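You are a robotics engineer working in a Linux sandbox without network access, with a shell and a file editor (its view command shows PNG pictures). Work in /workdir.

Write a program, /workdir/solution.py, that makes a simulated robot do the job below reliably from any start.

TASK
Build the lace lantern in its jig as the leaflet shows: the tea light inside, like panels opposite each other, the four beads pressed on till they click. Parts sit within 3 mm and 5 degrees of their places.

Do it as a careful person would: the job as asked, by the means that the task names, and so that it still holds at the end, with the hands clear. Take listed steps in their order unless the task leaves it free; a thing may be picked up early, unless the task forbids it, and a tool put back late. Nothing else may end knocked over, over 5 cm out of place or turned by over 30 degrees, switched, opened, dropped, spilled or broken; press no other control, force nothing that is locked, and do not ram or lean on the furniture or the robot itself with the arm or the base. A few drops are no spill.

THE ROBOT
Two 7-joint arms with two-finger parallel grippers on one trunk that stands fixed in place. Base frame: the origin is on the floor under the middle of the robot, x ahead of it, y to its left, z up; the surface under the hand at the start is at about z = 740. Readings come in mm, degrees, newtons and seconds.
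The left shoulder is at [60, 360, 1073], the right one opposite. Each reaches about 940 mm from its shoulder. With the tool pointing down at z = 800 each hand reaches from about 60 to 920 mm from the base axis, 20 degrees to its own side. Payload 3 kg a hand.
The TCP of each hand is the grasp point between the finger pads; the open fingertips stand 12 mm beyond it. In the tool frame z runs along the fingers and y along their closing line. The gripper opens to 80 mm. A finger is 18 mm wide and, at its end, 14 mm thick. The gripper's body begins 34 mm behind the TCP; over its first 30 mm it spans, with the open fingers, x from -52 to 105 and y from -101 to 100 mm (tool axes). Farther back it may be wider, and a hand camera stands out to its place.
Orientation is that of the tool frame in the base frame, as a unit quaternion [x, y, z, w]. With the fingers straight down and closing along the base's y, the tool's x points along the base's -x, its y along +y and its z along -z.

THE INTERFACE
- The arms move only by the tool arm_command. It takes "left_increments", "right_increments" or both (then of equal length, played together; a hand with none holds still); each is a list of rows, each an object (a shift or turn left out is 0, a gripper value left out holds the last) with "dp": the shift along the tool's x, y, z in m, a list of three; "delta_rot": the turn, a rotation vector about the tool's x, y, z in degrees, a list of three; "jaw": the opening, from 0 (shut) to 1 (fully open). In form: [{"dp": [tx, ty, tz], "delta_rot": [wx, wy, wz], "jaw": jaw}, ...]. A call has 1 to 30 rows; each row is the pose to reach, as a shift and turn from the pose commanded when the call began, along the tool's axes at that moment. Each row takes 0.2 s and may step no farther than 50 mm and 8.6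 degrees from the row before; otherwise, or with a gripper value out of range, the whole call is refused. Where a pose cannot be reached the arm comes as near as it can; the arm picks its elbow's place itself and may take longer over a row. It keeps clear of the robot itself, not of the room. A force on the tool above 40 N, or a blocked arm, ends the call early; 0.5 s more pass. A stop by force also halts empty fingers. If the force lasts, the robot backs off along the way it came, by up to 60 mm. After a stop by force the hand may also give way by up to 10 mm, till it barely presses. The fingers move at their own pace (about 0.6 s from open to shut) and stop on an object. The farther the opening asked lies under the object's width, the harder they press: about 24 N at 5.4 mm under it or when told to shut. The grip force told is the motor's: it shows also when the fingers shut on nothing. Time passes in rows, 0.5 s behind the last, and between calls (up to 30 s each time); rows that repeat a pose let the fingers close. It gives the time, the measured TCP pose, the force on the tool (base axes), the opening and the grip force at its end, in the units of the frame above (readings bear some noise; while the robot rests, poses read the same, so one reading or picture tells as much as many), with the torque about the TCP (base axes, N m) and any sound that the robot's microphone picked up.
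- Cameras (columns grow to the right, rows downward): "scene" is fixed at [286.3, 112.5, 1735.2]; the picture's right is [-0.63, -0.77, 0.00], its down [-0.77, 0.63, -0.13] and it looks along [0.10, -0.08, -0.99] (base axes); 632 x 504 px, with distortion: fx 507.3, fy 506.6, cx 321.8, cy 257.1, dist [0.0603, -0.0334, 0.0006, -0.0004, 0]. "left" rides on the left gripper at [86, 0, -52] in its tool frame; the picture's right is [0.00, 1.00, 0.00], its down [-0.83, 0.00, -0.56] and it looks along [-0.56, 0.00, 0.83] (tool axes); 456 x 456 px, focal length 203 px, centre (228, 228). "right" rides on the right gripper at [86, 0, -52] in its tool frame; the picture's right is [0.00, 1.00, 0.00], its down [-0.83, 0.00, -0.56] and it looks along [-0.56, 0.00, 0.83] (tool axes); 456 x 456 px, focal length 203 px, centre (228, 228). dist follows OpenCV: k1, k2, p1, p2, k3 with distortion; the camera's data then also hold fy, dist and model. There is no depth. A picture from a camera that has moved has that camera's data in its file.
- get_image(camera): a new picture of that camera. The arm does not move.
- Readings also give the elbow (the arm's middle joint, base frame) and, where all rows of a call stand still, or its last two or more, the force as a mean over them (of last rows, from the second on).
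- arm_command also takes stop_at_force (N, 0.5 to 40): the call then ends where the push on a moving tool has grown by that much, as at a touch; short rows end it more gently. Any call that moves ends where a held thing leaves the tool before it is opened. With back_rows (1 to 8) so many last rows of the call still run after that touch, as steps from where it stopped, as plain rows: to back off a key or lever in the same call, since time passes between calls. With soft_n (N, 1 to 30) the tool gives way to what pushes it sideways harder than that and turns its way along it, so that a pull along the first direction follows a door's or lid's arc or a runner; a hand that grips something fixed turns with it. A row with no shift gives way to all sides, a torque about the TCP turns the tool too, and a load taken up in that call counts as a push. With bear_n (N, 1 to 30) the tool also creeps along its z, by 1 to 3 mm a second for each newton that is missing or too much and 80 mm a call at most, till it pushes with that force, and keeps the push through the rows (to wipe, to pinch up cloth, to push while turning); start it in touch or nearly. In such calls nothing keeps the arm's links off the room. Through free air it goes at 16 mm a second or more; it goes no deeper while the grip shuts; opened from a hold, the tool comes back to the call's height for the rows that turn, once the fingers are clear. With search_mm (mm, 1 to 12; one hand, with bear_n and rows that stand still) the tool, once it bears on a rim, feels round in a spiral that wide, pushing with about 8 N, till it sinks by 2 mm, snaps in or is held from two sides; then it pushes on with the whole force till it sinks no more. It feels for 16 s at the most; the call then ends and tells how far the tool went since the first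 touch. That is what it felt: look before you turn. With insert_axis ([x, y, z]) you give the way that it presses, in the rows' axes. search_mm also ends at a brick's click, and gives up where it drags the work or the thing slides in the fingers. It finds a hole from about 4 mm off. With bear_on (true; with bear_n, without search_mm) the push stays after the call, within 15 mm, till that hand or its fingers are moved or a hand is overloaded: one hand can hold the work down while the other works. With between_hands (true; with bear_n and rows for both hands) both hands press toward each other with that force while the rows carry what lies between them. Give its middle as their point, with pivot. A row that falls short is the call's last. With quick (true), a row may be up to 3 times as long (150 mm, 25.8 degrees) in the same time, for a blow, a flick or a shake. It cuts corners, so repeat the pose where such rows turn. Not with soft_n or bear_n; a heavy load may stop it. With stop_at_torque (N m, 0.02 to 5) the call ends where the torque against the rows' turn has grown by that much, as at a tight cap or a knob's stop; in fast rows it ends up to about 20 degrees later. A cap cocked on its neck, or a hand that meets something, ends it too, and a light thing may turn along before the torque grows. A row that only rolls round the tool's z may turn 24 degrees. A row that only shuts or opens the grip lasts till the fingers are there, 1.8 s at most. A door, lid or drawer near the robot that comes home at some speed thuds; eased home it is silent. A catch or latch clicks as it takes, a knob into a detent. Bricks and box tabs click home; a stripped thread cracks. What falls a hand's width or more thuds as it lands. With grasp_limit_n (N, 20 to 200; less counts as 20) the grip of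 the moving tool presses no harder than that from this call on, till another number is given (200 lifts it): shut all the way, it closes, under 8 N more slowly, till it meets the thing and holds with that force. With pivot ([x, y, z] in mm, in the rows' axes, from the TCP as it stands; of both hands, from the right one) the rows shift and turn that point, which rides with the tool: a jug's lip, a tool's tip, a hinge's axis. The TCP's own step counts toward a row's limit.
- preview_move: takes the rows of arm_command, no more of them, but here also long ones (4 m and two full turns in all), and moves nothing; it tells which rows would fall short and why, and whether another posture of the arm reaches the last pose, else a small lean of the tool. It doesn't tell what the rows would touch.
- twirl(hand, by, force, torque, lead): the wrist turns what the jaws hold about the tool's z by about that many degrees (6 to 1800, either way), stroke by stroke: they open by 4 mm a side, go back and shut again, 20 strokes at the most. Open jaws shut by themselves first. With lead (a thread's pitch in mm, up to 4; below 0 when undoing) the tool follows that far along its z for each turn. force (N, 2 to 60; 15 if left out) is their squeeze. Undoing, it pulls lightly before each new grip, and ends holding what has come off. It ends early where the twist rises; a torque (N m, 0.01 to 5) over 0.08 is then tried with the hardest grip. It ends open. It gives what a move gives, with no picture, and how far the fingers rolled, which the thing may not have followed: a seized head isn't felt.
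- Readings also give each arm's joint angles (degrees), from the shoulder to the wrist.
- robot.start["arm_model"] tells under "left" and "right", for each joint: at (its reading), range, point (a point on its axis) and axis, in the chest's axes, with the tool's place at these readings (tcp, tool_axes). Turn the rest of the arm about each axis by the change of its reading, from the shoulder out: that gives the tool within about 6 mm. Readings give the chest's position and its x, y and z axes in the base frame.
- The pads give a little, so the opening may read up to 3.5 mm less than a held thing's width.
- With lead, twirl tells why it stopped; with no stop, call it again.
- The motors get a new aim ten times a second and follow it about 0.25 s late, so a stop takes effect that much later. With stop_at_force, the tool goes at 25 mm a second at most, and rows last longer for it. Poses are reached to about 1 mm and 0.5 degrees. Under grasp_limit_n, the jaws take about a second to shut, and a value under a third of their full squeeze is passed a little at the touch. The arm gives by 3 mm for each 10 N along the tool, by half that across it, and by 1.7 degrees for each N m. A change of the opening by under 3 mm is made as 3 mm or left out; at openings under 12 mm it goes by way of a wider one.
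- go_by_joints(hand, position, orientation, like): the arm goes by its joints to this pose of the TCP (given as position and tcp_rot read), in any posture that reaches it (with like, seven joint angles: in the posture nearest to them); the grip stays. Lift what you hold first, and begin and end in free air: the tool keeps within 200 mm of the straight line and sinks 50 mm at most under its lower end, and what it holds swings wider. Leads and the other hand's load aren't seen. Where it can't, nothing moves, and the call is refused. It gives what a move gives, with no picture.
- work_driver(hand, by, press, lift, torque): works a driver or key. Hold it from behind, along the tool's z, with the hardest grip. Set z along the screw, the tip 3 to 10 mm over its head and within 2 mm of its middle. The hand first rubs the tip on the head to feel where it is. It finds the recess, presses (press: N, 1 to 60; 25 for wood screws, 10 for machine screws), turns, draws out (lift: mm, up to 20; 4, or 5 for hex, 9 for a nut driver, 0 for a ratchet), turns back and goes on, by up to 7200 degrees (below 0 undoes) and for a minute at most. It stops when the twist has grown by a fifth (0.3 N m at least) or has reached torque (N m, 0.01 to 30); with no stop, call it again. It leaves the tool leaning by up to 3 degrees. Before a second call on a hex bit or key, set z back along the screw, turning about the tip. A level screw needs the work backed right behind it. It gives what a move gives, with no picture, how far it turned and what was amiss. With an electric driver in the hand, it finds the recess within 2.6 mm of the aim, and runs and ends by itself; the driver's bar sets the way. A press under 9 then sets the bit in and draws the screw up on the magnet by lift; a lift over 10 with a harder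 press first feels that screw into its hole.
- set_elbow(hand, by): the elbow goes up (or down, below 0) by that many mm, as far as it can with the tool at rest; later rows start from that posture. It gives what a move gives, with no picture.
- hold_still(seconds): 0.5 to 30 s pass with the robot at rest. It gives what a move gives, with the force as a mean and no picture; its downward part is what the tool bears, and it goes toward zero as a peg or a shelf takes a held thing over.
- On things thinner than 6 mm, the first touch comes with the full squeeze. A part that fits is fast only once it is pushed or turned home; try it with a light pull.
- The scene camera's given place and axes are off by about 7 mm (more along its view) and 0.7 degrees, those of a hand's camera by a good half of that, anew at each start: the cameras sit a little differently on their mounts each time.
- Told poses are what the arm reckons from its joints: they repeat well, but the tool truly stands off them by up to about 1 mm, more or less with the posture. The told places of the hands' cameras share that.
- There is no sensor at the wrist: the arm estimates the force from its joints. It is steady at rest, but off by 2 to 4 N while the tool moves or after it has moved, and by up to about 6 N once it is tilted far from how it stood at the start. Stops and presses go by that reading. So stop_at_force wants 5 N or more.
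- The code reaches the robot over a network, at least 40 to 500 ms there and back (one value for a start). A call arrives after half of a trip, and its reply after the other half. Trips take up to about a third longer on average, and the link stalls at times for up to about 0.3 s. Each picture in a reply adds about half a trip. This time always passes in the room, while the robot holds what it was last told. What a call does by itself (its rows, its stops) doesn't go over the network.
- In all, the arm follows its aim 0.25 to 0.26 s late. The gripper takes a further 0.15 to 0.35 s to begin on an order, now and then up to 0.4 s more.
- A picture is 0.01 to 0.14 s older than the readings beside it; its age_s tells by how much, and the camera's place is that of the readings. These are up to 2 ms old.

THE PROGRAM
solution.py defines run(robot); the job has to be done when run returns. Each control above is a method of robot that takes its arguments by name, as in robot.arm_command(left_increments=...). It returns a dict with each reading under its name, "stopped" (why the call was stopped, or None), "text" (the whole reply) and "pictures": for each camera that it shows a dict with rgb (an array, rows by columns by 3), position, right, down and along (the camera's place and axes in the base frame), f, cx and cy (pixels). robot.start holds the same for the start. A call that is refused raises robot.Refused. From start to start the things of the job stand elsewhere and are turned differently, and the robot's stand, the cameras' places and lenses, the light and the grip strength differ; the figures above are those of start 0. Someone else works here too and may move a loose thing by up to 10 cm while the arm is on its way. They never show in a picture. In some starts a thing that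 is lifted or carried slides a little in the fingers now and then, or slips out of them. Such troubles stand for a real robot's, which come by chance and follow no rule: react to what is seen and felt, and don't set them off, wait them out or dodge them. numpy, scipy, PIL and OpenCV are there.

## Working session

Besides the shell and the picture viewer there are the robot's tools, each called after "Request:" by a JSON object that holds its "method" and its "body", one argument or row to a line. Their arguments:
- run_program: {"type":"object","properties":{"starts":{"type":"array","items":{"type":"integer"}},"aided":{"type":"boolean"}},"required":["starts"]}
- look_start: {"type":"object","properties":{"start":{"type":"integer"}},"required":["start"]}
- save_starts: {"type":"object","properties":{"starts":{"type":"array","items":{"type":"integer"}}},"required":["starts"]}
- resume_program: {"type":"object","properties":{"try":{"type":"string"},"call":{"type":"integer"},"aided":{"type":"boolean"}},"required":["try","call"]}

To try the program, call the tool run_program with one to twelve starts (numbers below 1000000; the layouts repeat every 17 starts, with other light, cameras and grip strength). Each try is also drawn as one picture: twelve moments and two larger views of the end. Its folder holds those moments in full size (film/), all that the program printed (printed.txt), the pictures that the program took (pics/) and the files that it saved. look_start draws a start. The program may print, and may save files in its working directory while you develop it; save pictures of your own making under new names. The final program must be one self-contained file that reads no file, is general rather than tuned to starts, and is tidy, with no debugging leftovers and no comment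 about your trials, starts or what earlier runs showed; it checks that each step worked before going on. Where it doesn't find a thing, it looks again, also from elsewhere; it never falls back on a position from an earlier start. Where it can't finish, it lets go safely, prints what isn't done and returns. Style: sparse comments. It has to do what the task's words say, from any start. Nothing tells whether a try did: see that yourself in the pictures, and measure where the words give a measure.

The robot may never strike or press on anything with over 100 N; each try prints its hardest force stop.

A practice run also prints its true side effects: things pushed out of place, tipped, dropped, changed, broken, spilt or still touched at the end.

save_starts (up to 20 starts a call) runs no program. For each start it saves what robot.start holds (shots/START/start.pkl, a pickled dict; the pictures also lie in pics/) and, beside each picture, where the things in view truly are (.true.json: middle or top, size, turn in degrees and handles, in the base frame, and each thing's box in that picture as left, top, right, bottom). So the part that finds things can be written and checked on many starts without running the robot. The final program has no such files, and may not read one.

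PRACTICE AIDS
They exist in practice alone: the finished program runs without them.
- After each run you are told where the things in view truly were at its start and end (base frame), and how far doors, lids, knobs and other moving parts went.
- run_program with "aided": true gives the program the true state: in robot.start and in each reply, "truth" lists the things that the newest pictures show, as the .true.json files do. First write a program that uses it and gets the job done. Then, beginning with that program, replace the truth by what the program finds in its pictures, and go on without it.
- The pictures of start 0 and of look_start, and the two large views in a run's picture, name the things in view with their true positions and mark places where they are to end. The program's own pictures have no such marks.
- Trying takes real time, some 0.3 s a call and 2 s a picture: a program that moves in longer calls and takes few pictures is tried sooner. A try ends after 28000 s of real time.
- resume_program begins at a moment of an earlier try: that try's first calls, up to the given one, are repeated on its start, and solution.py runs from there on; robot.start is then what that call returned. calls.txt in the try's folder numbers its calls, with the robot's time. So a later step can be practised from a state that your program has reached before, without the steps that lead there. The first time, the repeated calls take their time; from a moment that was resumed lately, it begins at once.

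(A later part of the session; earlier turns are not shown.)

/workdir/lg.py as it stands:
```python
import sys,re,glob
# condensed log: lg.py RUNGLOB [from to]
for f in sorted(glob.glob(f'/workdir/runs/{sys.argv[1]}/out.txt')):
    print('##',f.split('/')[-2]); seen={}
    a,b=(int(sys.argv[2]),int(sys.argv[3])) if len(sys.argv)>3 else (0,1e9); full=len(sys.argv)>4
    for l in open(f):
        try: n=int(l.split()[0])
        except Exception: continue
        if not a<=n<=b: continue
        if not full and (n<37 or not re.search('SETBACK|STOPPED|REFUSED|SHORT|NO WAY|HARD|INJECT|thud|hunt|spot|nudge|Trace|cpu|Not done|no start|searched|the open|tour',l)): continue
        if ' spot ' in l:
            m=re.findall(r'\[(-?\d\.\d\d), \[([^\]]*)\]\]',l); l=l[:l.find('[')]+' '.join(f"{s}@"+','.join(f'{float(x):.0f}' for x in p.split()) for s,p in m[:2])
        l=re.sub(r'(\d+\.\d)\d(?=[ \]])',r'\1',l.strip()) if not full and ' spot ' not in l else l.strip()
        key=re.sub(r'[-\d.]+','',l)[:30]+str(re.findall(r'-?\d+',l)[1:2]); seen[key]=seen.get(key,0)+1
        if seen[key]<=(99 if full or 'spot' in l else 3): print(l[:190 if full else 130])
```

```bash
cd /workdir; cat src/e_kit.py
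```

```text
# The kit

class Kind:
    """A kind of part: how deep it goes into its seat, how it is held, how it comes, may be laid aside and may land."""

    def __init__(self, name, count, depth, grips, rests, spares, falls, least=0.28):
        self.name, self.count, self.depth, self.least = name, count, depth, least
        self.shape, self.falls = SHAPES[name], falls
        self.rests = [self.resting(pose, pose[2, 3]) for pose in rests]
        self.spares = [self.resting(pose @ at(*-self.shape.middle), 0) for pose in spares]
        hands = np.array([tool @ hand_boxes(width + 10) for tool, _, width in grips])
        possible = clearance(hands, self.shape.boxes) > 2.5
        tools, self.costs, self.widths = (np.array(each)[possible] for each in zip(*grips))
        self.grips, self.openings = self.shape.turns[:, None] @ tools, np.clip(self.widths + 11, 14, 80)

    def resting(self, pose, height):
        """The pose moved so that the part's lowest point is at this height."""
        return at(z=height - placed(pose, self.shape.points)[:, 2].min()) @ pose


def pinches(width, contacts, holds, cost=0.0, yaw=0, leans=(*range(-100, 101, 10), -25, 25, -45, 45)):
    """Grips as tool pose, cost and width.

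    Contacts are where the pads take the part, holds are where on the pads, as the tool's x and z; best first.
    """
    return [(tool_pose(contact, yaw, lean) @ at(-x, 0, -z), cost + 0.4 * (j + k), width)
            for (j, contact), (k, (x, z)), lean in itertools.product(enumerate(contacts), enumerate(holds), leans)]


def on_axis(*heights):
    return np.outer(heights, UP)


def tipped(*angles):
    return [at(pitch=angle) for angle in angles]


def propped(pose, angles=(), ways=(0, 90, 180, 270)):
    """A pose and the ways in which it may be tilted by what it lies on."""
    return np.array([pose] + [at(yaw=way, pitch=angle) @ at(yaw=-way) @ pose for angle in angles for way in ways])


def shortfall(width):
    """How far above its seat a part is let go: a panel held by its edges has to slide down the last stretch."""
    return 45.0 * (width > 70)


def panel_grips():
    """By the faces at the top or at a corner, or across the edges."""
    grips = pinches(2, on_axis(75, 83), [(0, 3.5), (0, 6.5)])
    for corner in grid([-1, 1], [0], [-1, 1]):
        grips += pinches(2, 48 * UP + corner * [(23, 0, 34), (32, 0, 42.5)], [(0, 7.5)], 2, 0, ROUND)
    holds = [(0, 6), (0, 11.8), (-9, 13.4), (9, 13.4)]
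    return grips + pinches(75, on_axis(86, 60, 35, 10), holds, 3, 90, range(-140, 141, 10))


CORNER_HOLDS = [(-4.5, 8.5), (4.5, 8.5)]
SLOPES, ROUND = (6, 12, 20, 30, 42, 56, 72), range(-180, 180, 10)
PANEL = dict(count=2, depth=POST_TOP, rests=tipped(0), falls=[propped(at(roll=90), SLOPES, range(0, 181, 45))],
             spares=[at(y=25, roll=20) @ at(pitch=90), at(y=32, roll=20), at(roll=90)], grips=panel_grips())
KINDS = {kind.name: kind for kind in (
    Kind('post', count=4, depth=12, rests=[at(z=2)], spares=tipped(90),
         falls=[propped(at(pitch=90), SLOPES, (0, 180)), propped(at())],
         grips=pinches(16, on_axis(78.5, 88, 60, 35, 10), [(0, 6), (0, 10)] + CORNER_HOLDS,
                       leans=range(-140, 141, 10))),
    Kind('pink panel', **PANEL),
    Kind('teal panel', **PANEL),
    Kind('roof', count=1, depth=6, rests=tipped(0), spares=tipped(0, 25, 45, 122),
         falls=[propped(at(), SLOPES), propped(at(pitch=122), SLOPES[1:4:2])],
         grips=pinches(16, on_axis(39), [(0, 3), (0, 6)] + CORNER_HOLDS, leans=range(-130, 131, 10))
         + pinches(62, [(x, 0, 7) for x in (0, -18, 18)], [(0, 6)], 3, 0, ROUND)),
    Kind('frame', count=1, depth=17, rests=[at(z=8)], spares=tipped(0, 25),
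         falls=[propped(at(), SLOPES, range(0, 360, 45))],
         grips=pinches(27, [(x, 40.5, 4) for x in (0, -16, 16)], [(0, 2), (0, 5), (0, 8), (0, 9.5)] + CORNER_HOLDS)),
    Kind('tea light', count=1, depth=5, rests=tipped(0), spares=tipped(0, 25, 45, 90),
         falls=[propped(at(), SLOPES[1:5]), propped(at(pitch=90)), propped(at(pitch=136))],
         grips=pinches(38, on_axis(12, 9), [(0, 7), (0, 9)] + CORNER_HOLDS, leans=range(-170, 171, 10))),
    Kind('bead', count=4, depth=9, rests=tipped(0, 90), spares=tipped(0, 10, 20, 90), least=0.24,
         falls=[propped(at()), propped(at(pitch=90))],
         grips=pinches(16, on_axis(8, 11), [(0, 5.5), (0, 8.5)] + CORNER_HOLDS,
                       leans=(*range(-120, 121, 10), -25, 25))))}

# The leaflet's steps: each part's kind and its seat.
STEPS = ([('tea light', at(z=-5))] + [('post', at(x, y)) for x, y in CORNERS]
         + [('pink panel', at(x, 0, 0, 90)) for x in (SOCKET, -SOCKET)]
         + [('teal panel', at(0, y)) for y in (SOCKET, -SOCKET)] + [('frame', at(z=POST_TOP))]
         + [('bead', at(x, y, FRAME_TOP)) for x, y in CORNERS] + [('roof', at(z=FRAME_TOP - 6))])
WALLING, TOPPING = ('post', 'pink panel', 'teal panel', 'frame'), ('bead', 'roof')
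WORK_AREA = (-235, 200, -420, 420)
FAINT, CLEAR = 0.15, 0.35


class Part:
    """A part where it was last seen, and how well; seat is set once it is built in."""

    def __init__(self, name, pose, score=1.0, seat=None):
        self.name, self.shape, self.pose, self.score, self.seat = name, SHAPES[name], pose, score, seat
        self.sure, self.hemmed = score > (0.5 if name == 'bead' else CLEAR) and pose[2, 2] > 0.99, None
        self.trail = []

    @property
    def middle(self):
        return placed(self.pose, self.shape.middle)

    @property
    def in_the_way(self):
        return clearance((self.pose @ self.shape.boxes)[None], column(60, MAT_Z, 150)[None])[0] < 0


class Table:
    """What is known to be on the table."""

    def __init__(self):
        self.base = Part('base', np.eye(4), seat=np.eye(4))
        self.parts = [self.base]
        self.fixtures = [at(yaw=90 * k) @ box(61, 68, -42, 42, MAT_Z, -6) for k in range(4)]
        self.mat = box(-600, 600, -900, 900, TABLE_Z, MAT_Z)
        self.lost, self.ghosts = {}, []

    def things(self, *without):
        return np.concatenate([self.fixtures, [at(z=-1) @ self.mat]]
                              + [part.pose @ part.shape.boxes for part in self.parts if part not in without])

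    def obstacles(self, *without):
        return np.r_[self.things(*without), [self.mat, box(-600, 600, -900, 900, -100, TABLE_Z)]]

    def count(self, name):
        return sum(part.name == name for part in self.parts)

    def loose(self, name):
        return [part for part in self.parts if part.name == name and part.seat is None]

    def seated(self, name, near, within):
        return [part for part in self.parts if part.name == name and part.seat is not None
                and norm(part.seat[:2, 3] - near[:2, 3]) < within]

    def forget(self, part):
        if part in self.parts:
            self.parts.remove(part)
        self.lost[part.name] = part

    def spot(self, name, views, area, count=1, fallen=False, hints=()):
        """New parts of a kind that the pictures show in an area, or at the hinted poses."""
        kind, shape = KINDS[name], SHAPES[name]
        if count < 1 or not views:
            return []
        boxes = np.concatenate([self.things()] + [seen.pose @ shape.boxes for seen in self.ghosts if seen.name == name])
        for view in views:
            view.block(boxes)
        poses = np.concatenate([resting_poses(shape, rest, views, area, self.mat) for rest in kind.rests])
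        found = search(shape, poses, views, boxes, count) + [refine(shape, pose, views, boxes, 2) for pose in hints]
        if fallen:
            relief = Relief(self.obstacles())
            poses = np.concatenate([fallen_poses(shape, tilts, views, area, relief) for tilts in kind.falls])
            if shape.colours[0] != 'pale':
                poses = np.r_[poses, wedged_poses(shape, views, area)]
            found += [(score - 0.03, pose) for score, pose in search(shape, poses, views, boxes, count, name != 'bead')]
        found.sort(key=lambda entry: -entry[0])
        log('spot', name, *[(score, untwist(pose)) for score, pose in found])  #dbg
        return [Part(name, pose, score) for score, pose in found[:count] if score > FAINT]

    def follow(self, part, views, shift):
        boxes = self.things(part)
        for view in views:
            view.block(boxes)
        return refine(part.shape, part.pose, views, boxes, shift)

    def survey(self, views):
        for view in views:
            view.block(NOTHING)
        self.fixtures.append(find_leaflet(views))
        self.mat = find_mat(views)
        for names in (('post', 'teal panel', 'pink panel', 'roof', 'frame'), KINDS):
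            for name in names:
                self.parts += self.spot(name, views, WORK_AREA, KINDS[name].count - len(self.loose(name)))
            self.parts[1:] = [Part(part.name, *self.follow(part, views, 2)[::-1]) for part in self.parts[1:]]
            if names is not KINDS:
                self.parts = [part for part in self.parts if part.sure]
        self.note_holders()

    def note_holders(self):
        """Adds the stand and the rails that the parts came in to the obstacles."""
        posts, frames, pinks, teals = ([part.pose for part in self.loose(name) if part.sure]
                                       for name in ('post', 'frame', 'pink panel', 'teal panel'))
        if posts:
            (x0, y0), (x1, y1) = np.min(posts, 0)[:2, 3] - 11, np.max(posts, 0)[:2, 3] + 11
            self.fixtures.append(box(x0, x1, y0, y1, MAT_Z, -4.5))
        self.fixtures += [pose @ box(-31, 31, y - 4, y + 4, 0, 17) for pose in pinks + teals for y in (-6.5, 6.5)]
        self.fixtures += [at(*pose[:3, 3]) @ box(-42, 42, y - 6, y + 6, -8, -0.5) for pose in frames for y in (-40, 40)]

    def check(self, part, views):
        """Measures a part that should be in its seat, and gives its score."""
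        boxes, foot = self.things(part), at(*part.seat[:3, 3])
        for view in views:
            view.block(boxes)
        seat, twirl = misfit(part.shape, part.pose, part.seat)[0], 0.01 if part.shape.round else 1.0
        play, tilt = (0.25, 0.8) if part.name == 'post' else (0.7, 0.3)
        pose = climb(part.shape, seat, views, [play, play, 0, tilt, tilt, twirl], (1.6, 1.2, 0.9), foot)
        part.pose = fit(part.shape, pose, views, boxes, [play, play, 0.5, tilt, tilt, twirl], foot)
        score = outline_score(part.shape, part.pose[None], views, 1.2)[0]
        log('  check', part.name, score, untwist(inv(foot) @ part.pose @ inv(seat) @ foot))  #dbg
        return score

    def tie_to_frame(self, near, far):
        """Takes out the pose error of a picture from close over the frame, by the frame as the other one shows it."""
        for frame in self.seated('frame', np.eye(4), 100):
            score, pose = self.check(frame, [near, far]), near.pose
            self.check(frame, [far])
            seen = climb(frame.shape, frame.pose, [near], [1.2, 1.2, 1.2, 0, 0, 0], (2, 1.4, 1, 0.7, 0.5))
            seen = fit(frame.shape, seen, [near], self.things(frame), [0.5] * 3 + [0.02] * 3, reaches=(3, 2, 1.5))
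            near.pose = frame.pose @ inv(seen) @ pose
            if self.check(frame, [near, far]) < score + 0.025:
                near.pose = pose

    def goal(self, part, seat, views):
        """The seat as the parts that form it really stand."""
        if part.name in ('tea light', 'post'):
            return seat
        if part.name in TOPPING:
            frame = self.seated('frame', seat, 100)[0]
            self.check(frame, views)
            actual = frame.pose @ inv(misfit(frame.shape, frame.pose, frame.seat)[0]) @ seat
            return at(*(actual - seat)[:2, 3]) @ seat
        posts = self.seated('post', seat, 70 if part.name == 'frame' else 50)
        for post in posts:
            self.check(post, views)
        feet = np.array([post.seat[:2, 3] - seat[:2, 3] for post in posts])
        leans = np.array([placed(post.pose, POST_TOP * UP)[:2] - post.seat[:2, 3] for post in posts])
        yaw = np.degrees((feet[:, 0] * leans[:, 1] - feet[:, 1] * leans[:, 0]).sum() / (feet ** 2).sum())
        return at(*(seat[:3, 3] + [*leans.mean(0), 0]), yaw) @ at(*-seat[:3, 3]) @ seat

    def held_pose(self, part, tool, views):
        """Measures a part in the fingers."""
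        reaches = (1.5, 1.5, 1.2) if 'panel' in part.name else (3, 2.5, 2, 1.5)
        shape, boxes, twirl = part.shape, self.things(part), 0.01 if part.shape.round else 1.0
        for view in views:
            view.block(boxes)
        kept = fit(shape, part.pose, views, boxes, [0.7, 0.5, 0.7, 0.4, 0.5, twirl], tool, reaches)
        slides = np.arange(-9, min(30, shape.radius), 1.5)[:, None] * -tool[2, :3] * [1, 0, 1]
        swings = twist(grid([0], [0], [0], [0], np.arange(-15, 15.1, 1.5) if shape.radius > 15 else [0], [0]))
        if shape.radius > 15:
            slides = np.r_[slides, grid(np.arange(-6, 6.1, 1.5), [0], np.arange(-9, 30, 1.5))]
        poses = (tool @ shifted(slides)[:, None] @ swings @ inv(tool) @ kept).reshape(-1, 4, 4)

        def merits(poses, blur):
            """A part slides down more readily than sideways."""
            sideways = norm((poses @ inv(kept) @ tool - tool)[:, :2, 3], axis=1)
            return support(shape, poses, views, blur) - 0.015 * sideways

        slid = poses[np.argmax(merits(poses, 1.2))]
        slid = fit(shape, slid, views, boxes, [1.5, 0.3, 1.5, 0.3, 1.5, twirl], tool, reaches)
        old, new = merits(np.array([kept, slid]), 1.0)
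        log('held', old, untwist(inv(tool) @ kept @ inv(part.pose) @ tool), new, untwist(inv(tool) @ slid @ inv(part.pose) @ tool))  #dbg
        return slid if new > 1.05 * old + 0.02 else kept


# Planning a grasp

Plan = collections.namedtuple('Plan', 'cost part arm width opening grasp goal')


def cramp(tools, openings, obstacles):
    """A cost for the hand's lean and for how little room it has to come straight down; infinite where it has none."""
    sizes, size = np.unique(np.broadcast_to(openings, tools.shape[:-2]), return_inverse=True)
    hands = np.array([hand_boxes(opening, 9.0) for opening in sizes]).reshape(-1, 12, 4, 4)
    lean = np.degrees(np.arccos(np.clip(-tools[..., 2, 2], -1, 1)))
    gaps = np.where((np.abs(tools[..., 2, 1]) < 0.5) & (lean < 95), 12.0, 0.0)
    for height in (0, 8, 22, 45, 80, 115):
        free = gaps > 3.5
        bodies = (at(z=height) @ tools[free])[:, None] @ hands[size.reshape(free.shape)[free]]
        gap = clearance(bodies, obstacles, 12.0 if height else 4.0)
        gaps[free] = np.minimum(gaps[free], gap if height else 12 * (gap > 3.5))
    return np.where(gaps > 3.5, (lean / 25) ** 2 + (12 - gaps) / 4, np.inf)


def hovering(grasp, distance=40):
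    """From where the hand comes down to a grasp, in the plane of its pads."""
    return at(*distance * unit(UP - grasp[2, 1] * grasp[:3, 1])) @ grasp


def easiest(arm, tools, costs, headroom):
    """The least cost over a grip's turns, and the turn that has it."""
    costs, usable = costs.copy(), np.isfinite(costs)
    costs[usable] += arm.strain(tools[usable], headroom)
    return costs.min(0), costs.argmin(0)


def best_plan(arms, part, pose, seat, obstacles):
    """The easiest way to take a part from a pose to a seat; its cost is infinite if there is none."""
    kind = KINDS[part.name]
    grasps, ends = pose @ kind.grips, raised(seat, shortfall(kind.widths) * (seat[2, 2] > 0.99)) @ kind.grips
    wider = np.minimum(kind.openings + 7, 80)
    wide, narrow = cramp(grasps, wider, obstacles), cramp(grasps, kind.openings, obstacles) + 1
    taking, setting = np.minimum(wide, narrow), np.full(narrow.shape, np.inf)
    possible = np.isfinite(taking).any(0)
    setting[:, possible] = cramp(ends[:, possible], kind.openings[possible], obstacles)
    floors, best = kind.costs + taking.min(0) + setting.min(0), Plan(np.inf, part, *[None] * 5)
    for some, arm in itertools.product(np.array_split(np.argsort(floors), len(floors) // 8 + 1), arms):
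        if floors[some[0]] + 1 >= best.cost:
            break
        first, takes = easiest(arm, grasps[:, some], taking[:, some], 90)
        last, puts = easiest(arm, ends[:, some], setting[:, some], max(90, kind.depth + 32))
        for k, cost, take, put in zip(some, kind.costs[some] + first + last, takes, puts):
            if cost < best.cost:
                opening = wider[k] if wide[take, k] < narrow[take, k] else kind.openings[k]
                goal = seat @ kind.grips[put, k] @ inv(kind.grips[take, k])
                best = Plan(cost, part, arm, kind.widths[k], opening, grasps[take, k], goal)
    return best


def grippable(arms, part, pose, obstacles):
    kind = KINDS[part.name]
    costs = cramp(pose @ kind.grips, kind.openings, obstacles)
    tools = (pose @ kind.grips)[costs < min(np.sort(costs, None)[:150].max() + 1e-6, 9)]
    return any(np.isfinite(arm.strain(tools, 90)).any() for arm in arms)


def hemmed_in(arms, table, part, seat):
    """Whether a part that is needed late will be much harder to get at once the walls stand."""
    rest = table.obstacles(part, *[other for other in table.parts[1:] if other.name not in TOPPING])
    built = np.concatenate([rest] + [pose @ SHAPES[name].boxes for name, pose in STEPS if name not in TOPPING])
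    now, later = (best_plan(arms, part, part.pose, seat, boxes).cost for boxes in (rest, built))
    return later >= min(now + 3, 8)


def open_spots(table, part):
    """Roomy places on the mat: before the jig and at either end."""
    things, spots = table.things(part), grid(np.arange(-150, 80, 20), np.arange(-300, 301, 20), [MAT_Z])
    spots = spots[(ground(1.1 * spots, table.mat) == MAT_Z) & (norm((spots - part.middle)[:, :2], axis=1) > 40)]
    gaps = clearance((shifted(spots) @ column(1, 0, 150))[:, None], things[things[:, 2, 3] > MAT_Z], 100.0)
    return [spots[np.argmax(gaps - norm(spots[:, :2] - near, axis=1) / 4)]
            for near in ((-150, 0), (-40, 290), (-40, -290))]


def plan_into_the_open(arms, table, part, seat):
    """The easiest way to put an awkwardly placed part down where there is room, as near to upright as it can be."""
    obstacles, spares = table.obstacles(part), KINDS[part.name].spares
    stands = spares[0][2, 2] > 0.99
    skews = (0, 20, -20, 40, -40) if part.name == 'bead' and part.pose[2, 2] < 0.5 else (0,)
    poses = [at(*part.middle, skew) @ at(*-part.middle) @ part.pose for skew in skews]
    pose = next((pose for pose in poses if grippable(arms, part, pose, obstacles)), None)
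    if pose is None:
        return None

    @functools.cache
    def onward(spot, yaw, upright):
        """What it will take to get the part from there to its seat, or else onto its foot."""
        if upright:
            return best_plan(arms, part, at(*spot), seat, obstacles).cost
        return min(best_plan(arms, part, at(*spot, yaw) @ spares[-1], goal, obstacles).cost + extra
                   for goal, extra in [(seat, 2)] + [(at(*spot, yaw) @ rest, 6) for rest in spares[-2:-1] if stands])

    options = [(np.inf, None)]
    for rest, spot in itertools.product(spares if pose is poses[0] else spares[-1:], open_spots(table, part)):
        upright = stands and rest[2, 2] > 0.5
        for yaw in range(0, 360, 45 if rest[2, 2] < 0.99 else 360):
            target = at(*spot, yaw) @ rest
            if clearance((at(z=2) @ target @ part.shape.solid)[None], table.things(part))[0] > 1.5:
                plan = best_plan(arms, part, pose, target, obstacles)
                if np.isfinite(plan.cost):
                    later = min(onward(tuple(spot), yaw * (not upright), upright), 30)
                    options.append((plan.cost + 2 * later, plan._replace(goal=plan.goal @ inv(pose) @ part.pose)))
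        if min(cost for cost, _ in options) < 40 - 15 * upright:
            break
    return min(options, key=lambda option: option[0])[1]


def pushes(table, part):
    """Straight pushes that a part has room for: a frame where they meet it, their length and where it gets to."""
    things, shape = table.things(part), part.shape
    for yaw in range(0, 360, 30):
        way = at(*part.middle[:2], 0, yaw)
        body = placed(inv(way) @ part.pose, shape.filling)
        inertia, ends = (body[:, :2] ** 2).sum(1).mean(), (body[:, 1].min(), body[:, 1].max())
        for aside, length in grid([0] + [0.7 * end for end in ends if abs(end) > 30], (20, 40, 70)):
            shares = np.linspace(0, length, 9) / (inertia + aside ** 2)
            poses = way @ twist(np.outer(shares, [inertia, 0, 0, 0, 0, -np.degrees(aside)])) @ inv(way) @ part.pose
            gaps = clearance((at(z=3) @ poses)[:, None] @ shape.solid, things)
            middle = placed(poses[-1], shape.middle)
            floors = ground(np.array([part.middle, middle, middle + 12 * way[:3, 0]]), table.mat)
            met = body[np.abs(body[:, 1] - aside) < 9]
            free = gaps.min() > min(gaps[0], 2.5) - 0.5 and np.ptp(floors) == 0
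            if free and len(met) and middle[0] > WORK_AREA[0] + 40:
                x, _, z = met[np.argmin(met @ [1, 0, 0.2])]
                yield way @ at(x, aside, max(z, floors[0])), length, poses[-1]


def plan_nudge(arms, table, part):
    """The easiest push with a finger after which a part can be gripped: arm, opening, start, end and new pose."""
    obstacles, options = table.obstacles(part), []
    ways = grid((0, 20, 40, 60, 80), (-1, 1), (0, -6, 6), range(0, 360, 90), (0, -15, 15, -25, 25))
    fingers = np.array([tool_pose((-16, off, 3 + abs(lean) / 6), turn, lean) @ at(0, side * (opening / 2 + 7), -12)
                        for opening, side, off, turn, lean in ways])
    for contact, length, pose in pushes(table, part):
        starts, shift = contact @ fingers, (length + 7) * contact[:3, 0]
        costs = cramp(starts, ways[:, 0], table.obstacles()) + length / 30 + np.abs(ways) @ [1 / 60, 0, 1 / 4, 0, 0]
        for share in (0.5, 1):
            some = np.isfinite(costs)
            costs[some] += cramp(at(*share * shift) @ starts[some], ways[some, 0], obstacles) / 2
        some = np.argsort(costs)[:min(40, np.isfinite(costs).sum())]
        for arm in arms if len(some) else ():
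            totals = costs[some] + arm.strain(starts[some], 90) + arm.strain(at(*shift) @ starts[some])
            k = some[np.argmin(totals)]
            options.append((totals.min(), (arm, ways[k, 0], starts[k], at(*shift) @ starts[k], pose)))
    return next((plan for cost, plan in sorted(options, key=lambda option: option[0])
                 if np.isfinite(cost) and grippable(arms, part, plan[-1], obstacles)), None)
```

```bash
cd /workdir; cat src/d_arm.py
```

```text
# The arms

# The joint angles that keep an arm from folding up or flipping its wrist, and the limits of the room it may use.
COMFORT = np.array([[-90, 110], [-55, 90], [-60, 60], [20, 170], [-115, 115], [-25, 170], [-203, 113]])
WALLS = np.array([at(yaw=turn) @ box(-900, 900, 640, 740, -700, 900) for turn in (0, 180)])
BERTH = 50.0


class Setback(Exception):
    """A step did not work; the job looks again and makes another attempt."""


class Refusal(Setback):
    """The robot would not make a move."""


class Linkage:
    """An arm's joints, from the model that the robot gives; poses are in the base frame."""

    def __init__(self, readings, name):
        model = readings['arm_model'][name]
        self.zero, self.limits = np.array(model['at']), np.array(model['range'])
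        self.points, self.axes = np.array(model['point']), np.array(model['axis'])
        self.chest, self.tool = at(*readings['chest position']), at(*model['tcp'])
        self.chest[:3, :3], self.tool[:3, :3] = np.transpose(readings['chest axes']), np.transpose(model['tool_axes'])
        self.limbs = np.array([self.limb(self.points[1]), self.limb(self.points[4])])
        self.seeds = grid(range(-20, 81, 20), (-25, 5, 35), [0], (90, 120, 150), (-70, 0, 70), (25, 60, 95),
                          range(-195, 106, 50))
        self.seeded = KDTree(self.features(self.tools(self.seeds)))

    def limb(self, end):
        """A box from the elbow to the shoulder or the wrist."""
        elbow, along, across = at(*self.points[3]), unit(end - self.points[3]), self.axes[3]
        elbow[:3, :3] = np.c_[np.cross(across, along), across, along]
        return elbow @ column(75, -60, norm(end - self.points[3]) + 40)

    @staticmethod
    def features(poses):
        return (poses[:, :3] * [150, 150, 300, 1]).reshape(-1, 12)

    def frames(self, joints):
        """For rows of joint angles, how each link has moved."""
        turns = (joints - self.zero)[..., None] * self.axes
        steps = twist(np.concatenate([0 * turns, turns], -1))
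        steps[..., :3, 3] = self.points - (steps[..., :3, :3] @ self.points[..., None])[..., 0]
        return np.stack(list(itertools.accumulate([self.chest, *steps.swapaxes(0, 1)], np.matmul))[1:], 1)

    def tools(self, joints):
        return self.frames(joints)[:, -1] @ self.tool

    def solve(self, poses, near=None):
        """Joint angles for each pose, with the elbow up or as in the near ones; NaN where there are none."""
        if near is None:
            joints = self.seeds[self.seeded.query(self.features(poses))[1]]
            stiffness = np.array([0, 0, 1, 0, 0.03, 0, 0])
        else:
            joints, stiffness = near + np.zeros((len(poses), 7)), np.zeros(7)
        for damping in np.geomspace(10, 0.02, 10):
            frames = self.frames(joints)
            tools, turned = frames[:, -1] @ self.tool, frames[..., :3, :3]
            axes = (turned @ self.axes[..., None])[..., 0]
            levers = tools[:, None, :3, 3] - (turned @ self.points[..., None])[..., 0] - frames[..., :3, 3]
            slopes = np.concatenate([np.radians(np.cross(axes, levers)), 4 * axes], -1)
            turn = Rotation.from_matrix(poses[:, :3, :3] @ tools[:, :3, :3].swapaxes(1, 2))
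            error = np.c_[(poses - tools)[:, :3, 3], 4 * turn.as_rotvec(degrees=True)]
            step = np.linalg.solve(slopes @ slopes.swapaxes(1, 2) + damping * np.diag(stiffness + 0.2),
                                   slopes @ error[..., None] - (damping * stiffness * joints)[..., None])
            joints = np.clip(joints + np.clip(step[..., 0], -25, 25), *COMFORT.T)
        return np.where(norm(error, axis=1, keepdims=True) < 2, joints, np.nan)


class Arm:
    def __init__(self, robot, readings, name, side):
        self.robot, self.readings, self.name, self.side = robot, readings, name, side
        self.linkage, self.home = Linkage(readings, name), tool_pose((-20, 400 * side, 340), -90 * side)
        self.kit = at(550, 0, SURFACE_HEIGHT - TABLE_Z)
        self.mount, self.offset, self.birch = np.eye(4), np.zeros(3), np.float32([0.03, -0.09])
        self.load = self.grip = self.pinch = self.origin = None
        self.snapped = self.dropped = False
        self.bounds, self.mishaps = WALLS, []

    @property
    def told(self):
        pose = at(*self.readings[self.name + '_position'])
        pose[:3, :3] = Rotation.from_quat(self.readings[self.name + '_tcp_rot']).as_matrix()
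        return pose

    @property
    def pose(self):
        return inv(self.kit) @ self.told

    @property
    def opening(self):
        return self.readings[self.name + '_gripper_width']

    @property
    def joints(self):
        return np.array(self.readings[self.name + '_joint angles'])

    @property
    def bearing(self):
        return self.readings[self.name + '_contact_force'][2]

    def squared(self, grip):
        """The load's pose in the tool frame as the pads allow it: it can only slide and swing in their plane."""
        return twist(untwist(grip @ inv(self.pinch)) * [1, 0, 1, 0, 1, 0]) @ self.pinch

    def postures(self, poses, near=None):
        return self.linkage.solve(self.kit @ poses, near) if len(poses) else np.zeros((0, 7))

    def bodies(self, joints, opening=80):
        """The limbs, the hand and its load, with room for it to slide down, at rows of joint angles."""
        frames = inv(self.kit) @ self.linkage.frames(joints)
        hand = np.r_[hand_boxes(opening), [box(-9, 9, -1 - opening / 2, 1 + opening / 2, -34, 12)]]
        if self.load:
            load = grown(self.grip @ self.load.shape.boxes, 5)
            hand = np.r_[hand, load, at(*-20 * self.pose[2, :3]) @ load]
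        return np.concatenate([frames[:, 2:4] @ self.linkage.limbs, frames[:, 6:] @ self.linkage.tool @ hand], 1)

    def strain(self, poses, headroom=0):
        """How awkward each pose is for the arm; infinite if the pose or the headroom over it is out of reach."""
        joints = self.postures(poses)
        reached, costs = np.flatnonzero(np.isfinite(joints[:, 0])), np.full(len(poses), np.inf)
        if not len(reached):
            return costs
        poses, joints = poses[reached], joints[reached]
        above = self.postures(at(z=headroom) @ poses, joints) if headroom else joints
        share = np.abs(joints - self.linkage.limits.mean(1)) / np.ptp(self.linkage.limits, axis=1) * 2
        effort = 2 * (share ** 10).sum(1) + share[:, 6] + np.abs(joints[:, :5]) @ [1 / 40, 0, 1 / 15, 0, 1 / 150]
        effort += np.maximum(20 - joints[:, 5], 0) / 20 + np.maximum(above[:, 3] - 162, 0) / 4
        effort += np.maximum(-self.side * poses[:, 1, 3] - 60, 0) / 40
        for mishap in self.mishaps:
            effort += 3 * (norm(Linkage.features(poses - mishap), axis=1) < 70)
        bodies = np.concatenate([self.bodies(joints), self.bodies(np.nan_to_num(above))], 1)
        usable = (np.abs(above - joints).max(1) < 50) & (clearance(bodies, self.bounds, BERTH) == BERTH)
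        costs[reached[usable]] = effort[usable]
        return costs

    def path(self, *stops, step=45.0, turn=5.8):
        """Poses that ease along straight lines through the stops."""
        poses, start = [], self.pose
        for end in stops:
            change = untwist(inv(start) @ end)
            count = int(np.ceil(1.25 * max(norm(change[:3]) / step, norm(change[3:]) / turn, 0.1)))
            shares = np.arange(1, count + 1) / count
            poses += list(start @ twist(np.outer(shares - 0.04 * np.sin(2 * np.pi * shares), change))) + [end]
            start = end
        return poses

    def rows(self, poses, origin, jaw=None):
        changes = [untwist(inv(origin) @ pose) for pose in poses]
        grip = {} if jaw is None else {'jaw': float(np.clip(jaw / 80, 0, 1))}
        rows = [dict(dp=list(change[:3] / 1000), delta_rot=list(change[3:]), **grip) for change in changes]
        return {self.name + '_increments': rows}

    def command(self, control, **arguments):
        """Calls one of the robot's controls; tells whether something stopped it."""
        try:
            self.readings.update(control(**arguments))
        except self.robot.Refused as refusal:
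            log('REFUSED', self.name, refusal, self.joints.round(), np.round(arguments.get('like', 0)))  #dbg
            raise Refusal(f'a move was refused: {refusal}') from None
        stopped = self.readings['stopped']
        if stopped and 'as was asked' not in stopped: log('STOPPED', self.name, stopped[:110], untwist(self.pose)[:3])  #dbg
        self.snapped |= 'snap' in self.readings['text'].partition('heard:')[2]
        if self.load and (self.opening < 0.5 or 'left the tool' in (stopped or '')):
            self.dropped = True
            raise Setback('it slipped out of the fingers')
        return bool(stopped)

    def play(self, poses, jaw=None, **options):
        """Runs through the poses; tells whether something stopped the tool."""
        origin = self.pose
        for some in batches(poses, 30):
            if self.command(self.robot.arm_command, **self.rows(some, origin, jaw), **options):
                return True
            origin = some[-1]
        return False

    def go(self, *stops, **pace):
        """A straight move through free air."""
        for _ in range(2):
            if self.play(self.path(*stops, **pace)):
                raise Setback('the arm was stopped on its way')
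            if apart(stops[-1], self.pose) < 3:
                return
            stops = stops[-1:]
        log('SHORT', self.name, self.joints.round(), self.readings['text'].partition('out of reach')[2][:170])  #dbg
        raise Refusal('the arm fell short')

    def swing(self, pose, joints, more_legs=0):
        """Goes by the joints, in legs that keep the tool near a straight line."""
        places = self.linkage.tools(np.linspace(self.joints, joints, 13))[:, :3, 3]
        bulge = norm(places - np.linspace(places[0], places[-1], 13), axis=1).max()
        legs = np.linspace(self.joints, joints, 2 + int(np.sqrt(bulge / 50)) + more_legs)[1:]
        for told, like in zip([*self.linkage.tools(legs)[:-1], self.kit @ pose], legs):
            if self.command(self.robot.go_by_joints, hand=self.name, position=list(told[:3, 3]), like=list(like),
                            orientation=list(Rotation.from_matrix(told[:3, :3]).as_quat())):
                raise Setback('the arm was stopped on its way')

    def reaches(self, pose):
        return 'fall short' not in self.robot.preview_move(**self.rows([pose], self.pose))['text']

    def shifts(self, *offsets, **options):
        """Runs through these offsets from where the tool stands, without turning it."""
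        return self.play([at(*offset) @ self.pose for offset in offsets], **options)

    def lift(self, height, step=15):
        self.go(at(z=height) @ self.pose, step=step)

    def lower(self, depth, force, step=1.5):
        return self.shifts(*np.linspace(0, -depth, int(depth / step) + 2)[1:, None] * UP, stop_at_force=force)

    def feel_in(self):
        """Feels round for a hole under the held part."""
        self.play([self.pose] * 3, bear_n=6, search_mm=3, insert_axis=list(-self.pose[2, :3]))

    def settle(self, tip, target, across, along):
        """Brings a point that rides with the tool to its target within these tolerances, arriving from above."""
        for gain in (0.8, 0.6, 0.5, 0.4, 0.4):
            error = target - placed(self.pose, tip)
            if norm(error[:2]) < across and abs(error[2]) < along:
                break
            self.shifts(*[gain * error + lift * UP for lift in (2, 2, 1, 0)])

    def set_jaw(self, opening):
        self.load, self.dropped = None, False
        self.play([self.pose], opening)


Stop = collections.namedtuple('Stop', 'cost pose joints')


class Router:
    """Finds an arm's way: straight up, across by the joints, and straight down."""

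    def __init__(self, arm, idle, obstacles, opening, margin):
        self.arm, self.obstacles, self.opening, self.margin, self.known = arm, obstacles, opening, margin, {}
        self.bounds = np.r_[WALLS, idle.bodies(idle.joints[None], idle.opening)[0]]
        self.berth = clearance(arm.bodies(arm.joints[None], opening), self.bounds, BERTH)[0] - 3
        self.wary = arm.load and arm.load.name == 'bead'

    def room(self, joints):
        """For rows of joint angles, whether the arm is clear of the walls and the other arm, and of all things."""
        bodies = self.arm.bodies(joints, self.opening)
        within = clearance(bodies, self.bounds, BERTH) > self.berth
        return within, within & (clearance(bodies, self.obstacles) > self.margin)

    def ladder(self, pose, joints):
        """The stops in free air that a straight move joins to a pose."""
        heights = np.array([0, 20, 40, 60, 80, 105, 130, 160, 200, 240])
        poses = raised(pose, heights)
        rungs = np.r_[[joints], self.arm.postures(poses[1:], joints)]
        within, free = self.room(np.nan_to_num(rungs))
        smooth = np.cumprod(np.r_[True, np.abs(np.diff(rungs, axis=0)).max(1) < 30] & within)
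        return [Stop(heights[k] / 20, poses[k], rungs[k]) for k in np.flatnonzero(smooth & free)]

    def stopovers(self, end):
        places = grid([-60, -130], [60, 190, 320], [220, 310]) * [1, self.arm.side, 1]
        poses = [tool_pose(place, yaw * self.arm.side) for place in places for yaw in (-100, -20)]
        if self.wary:
            ring = [placed(at(yaw=yaw), (150, 0, height)) for yaw in range(0, 360, 30) for height in (140, 190)]
            poses += [at(*place - end[:3, 3]) @ end for place in ring]
        postures = self.arm.postures(np.array(poses))
        return [Stop(15, pose, joints) for pose, joints in zip(poses, postures) if np.isfinite(joints[0])]

    def risk(self, way):
        """A cost for taking a bead over the lantern or close round it, where it would be lost if it fell."""
        joints = np.concatenate([np.linspace(first.joints, last.joints, 25) for first, last in zip(way, way[1:])])
        places = (inv(self.arm.kit) @ self.arm.linkage.tools(joints))[:, :2, 3]
        off_middle, behind = np.abs(places[1:]).max(1), (places[1:, 0] > 0) & (np.abs(places[1:, 1]) < 60)
        return norm(np.diff(places, axis=0), axis=1) @ (((off_middle < 90) | behind) / 2 + 2 * (off_middle < 38))

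    def joins(self, first, last):
        key = (*first.joints, *last.joints)
            count = 12 + int(np.abs(first.joints - last.joints).max() / 3)
            self.known[key] = self.room(np.linspace(first.joints, last.joints, count))[1].all()

    def find(self, end, whim):
        """The stops of the shortest clear way to a pose, if there is one; with a whim, of some other."""
        joints = self.arm.postures(end[None])[0]
        ups = self.ladder(self.arm.pose, self.arm.joints)
        overs = [] if np.isnan(joints[0]) else self.ladder(end, joints)
        ways, costs = [], []
        for via in [[]] + [[stop] for stop in self.stopovers(end)] if ups and overs else ():
            risk = self.risk([ups[-1], *via, overs[0]]) if self.wary else 0
            for way in ([up, *via, over] for up in ups for over in overs):
                turning = np.abs(np.diff([stop.joints for stop in way], axis=0)).max(1).sum()
                ways.append(way)
                costs.append(risk + sum(stop.cost for stop in way) + turning / 30)
        for k in np.argsort(costs + 20 * whim * np.random.default_rng().random(len(ways))):
            if all(map(self.joins, ways[k], ways[k][1:])):
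                return ways[k]
        log('NO WAY', self.arm.name, self.arm.joints.round(), untwist(end)[:3], joints.round(), len(ups), len(overs), self.berth, self.margin)  #dbg
        return None
```

```bash
cd /workdir; python3 lg.py '035_start119' | grep -v 'NO WAY' | cut -c1-260 | head -90
```

```text
## 035_start119
48 spot bead 0.38@119,75,-26,0,0,-0 0.38@119,75,-26,0,-0,-0
153 STOPPED left stopped in row 3 (left hand): the held thing left the tool; the commanded pose is now the measured one [ 0.4 130.
153 SETBACK post it slipped out of the fingers
157 hunt post [-64.6 127.0 -18. ] [ 51.7 130.9 78.0] [ 18.3 158.8 -4.5 ] [ 0.4 130.0 0. ] [ 0.4 130. 47.5]
165 spot post 0.40@-17,130,1,-134,-0,120 0.02@4,131,-4,-0,-0,-3
175 STOPPED left stopped (left hand): the held thing left the tool; the commanded pose is now the measured one [ 49.5 68.3 144.5]
175 SETBACK post it slipped out of the fingers
178 hunt post [ 42.8 63.9 -18. ] [ 85.2 159.4 -18. ] [ 1.5 -13.4 12.4] [49.5 68.3 0. ] [ 60.3 129.9 47.5 ]
187 spot post 0.45@38,103,8,90,-5,-2 -0.00@39,42,0,0,-0,-2
187 into the open post [-68.5 129.9 -4.5] 4.29
213 spot post 0.43@-99,-1,-10,-127,-0,127 0.39@-99,-5,-7,-49,-80,49
239 searched 9.4 [-3.0 1.5 9.4 -0.4 -0.1 -0.9]
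248 STOPPED left stopped in row 3 (left hand): it sank and bears again, or is held from two sides; the commanded pose is now th [5
248 searched -1.4 [-2.1 1.1 -1.4 -0.3 -0.5 -0.6]
252 SETBACK post it does not sit in its place
267 spot post 0.38@155,44,-26,-72,-45,98 0.05@42,43,0,-1,2,-175
267 into the open post [34.5 51.1 7.6] 4.82
294 spot post 0.43@-112,1,-10,-127,0,127 0.39@-103,1,-10,69,-70,-69
322 into the open post [105.9 43.6 -10.7] None
322 nudge post [105.9 43.6 -10.7] left 80.0 [149.8 117.6 -3. 0. 180. -0. ] [149.8 90.6 -3. ] [105.9 35.4 -10.7]
340 spot post 0.47@63,41,4,8,103,-7 0.44@155,25,-26,-74,-36,88
340 into the open post [112.5 32.9 -7.5] None
340 SETBACK post the hand cannot get at it
351 spot post 0.49@63,41,4,8,103,-7 0.45@63,41,4,136,-8,107
351 into the open post [112.6 32.8 -7.6] None
351 SETBACK post the hand cannot get at it
362 spot post 0.49@63,41,4,8,103,-7 0.42@158,27,-23,-71,-46,80
362 into the open post [112.6 33.0 -7.7] None
362 SETBACK post the hand cannot get at it
373 spot post 0.49@63,41,4,8,103,-7 0.46@63,41,4,-74,87,-69
384 spot post 0.49@63,41,4,8,103,-7 0.42@146,27,-16,-63,-53,68
385 Not done: post, pink panel, pink panel, teal panel, teal panel, frame, bead, bead, bead, bead, roof
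385 cpu 100.4 284.14
```

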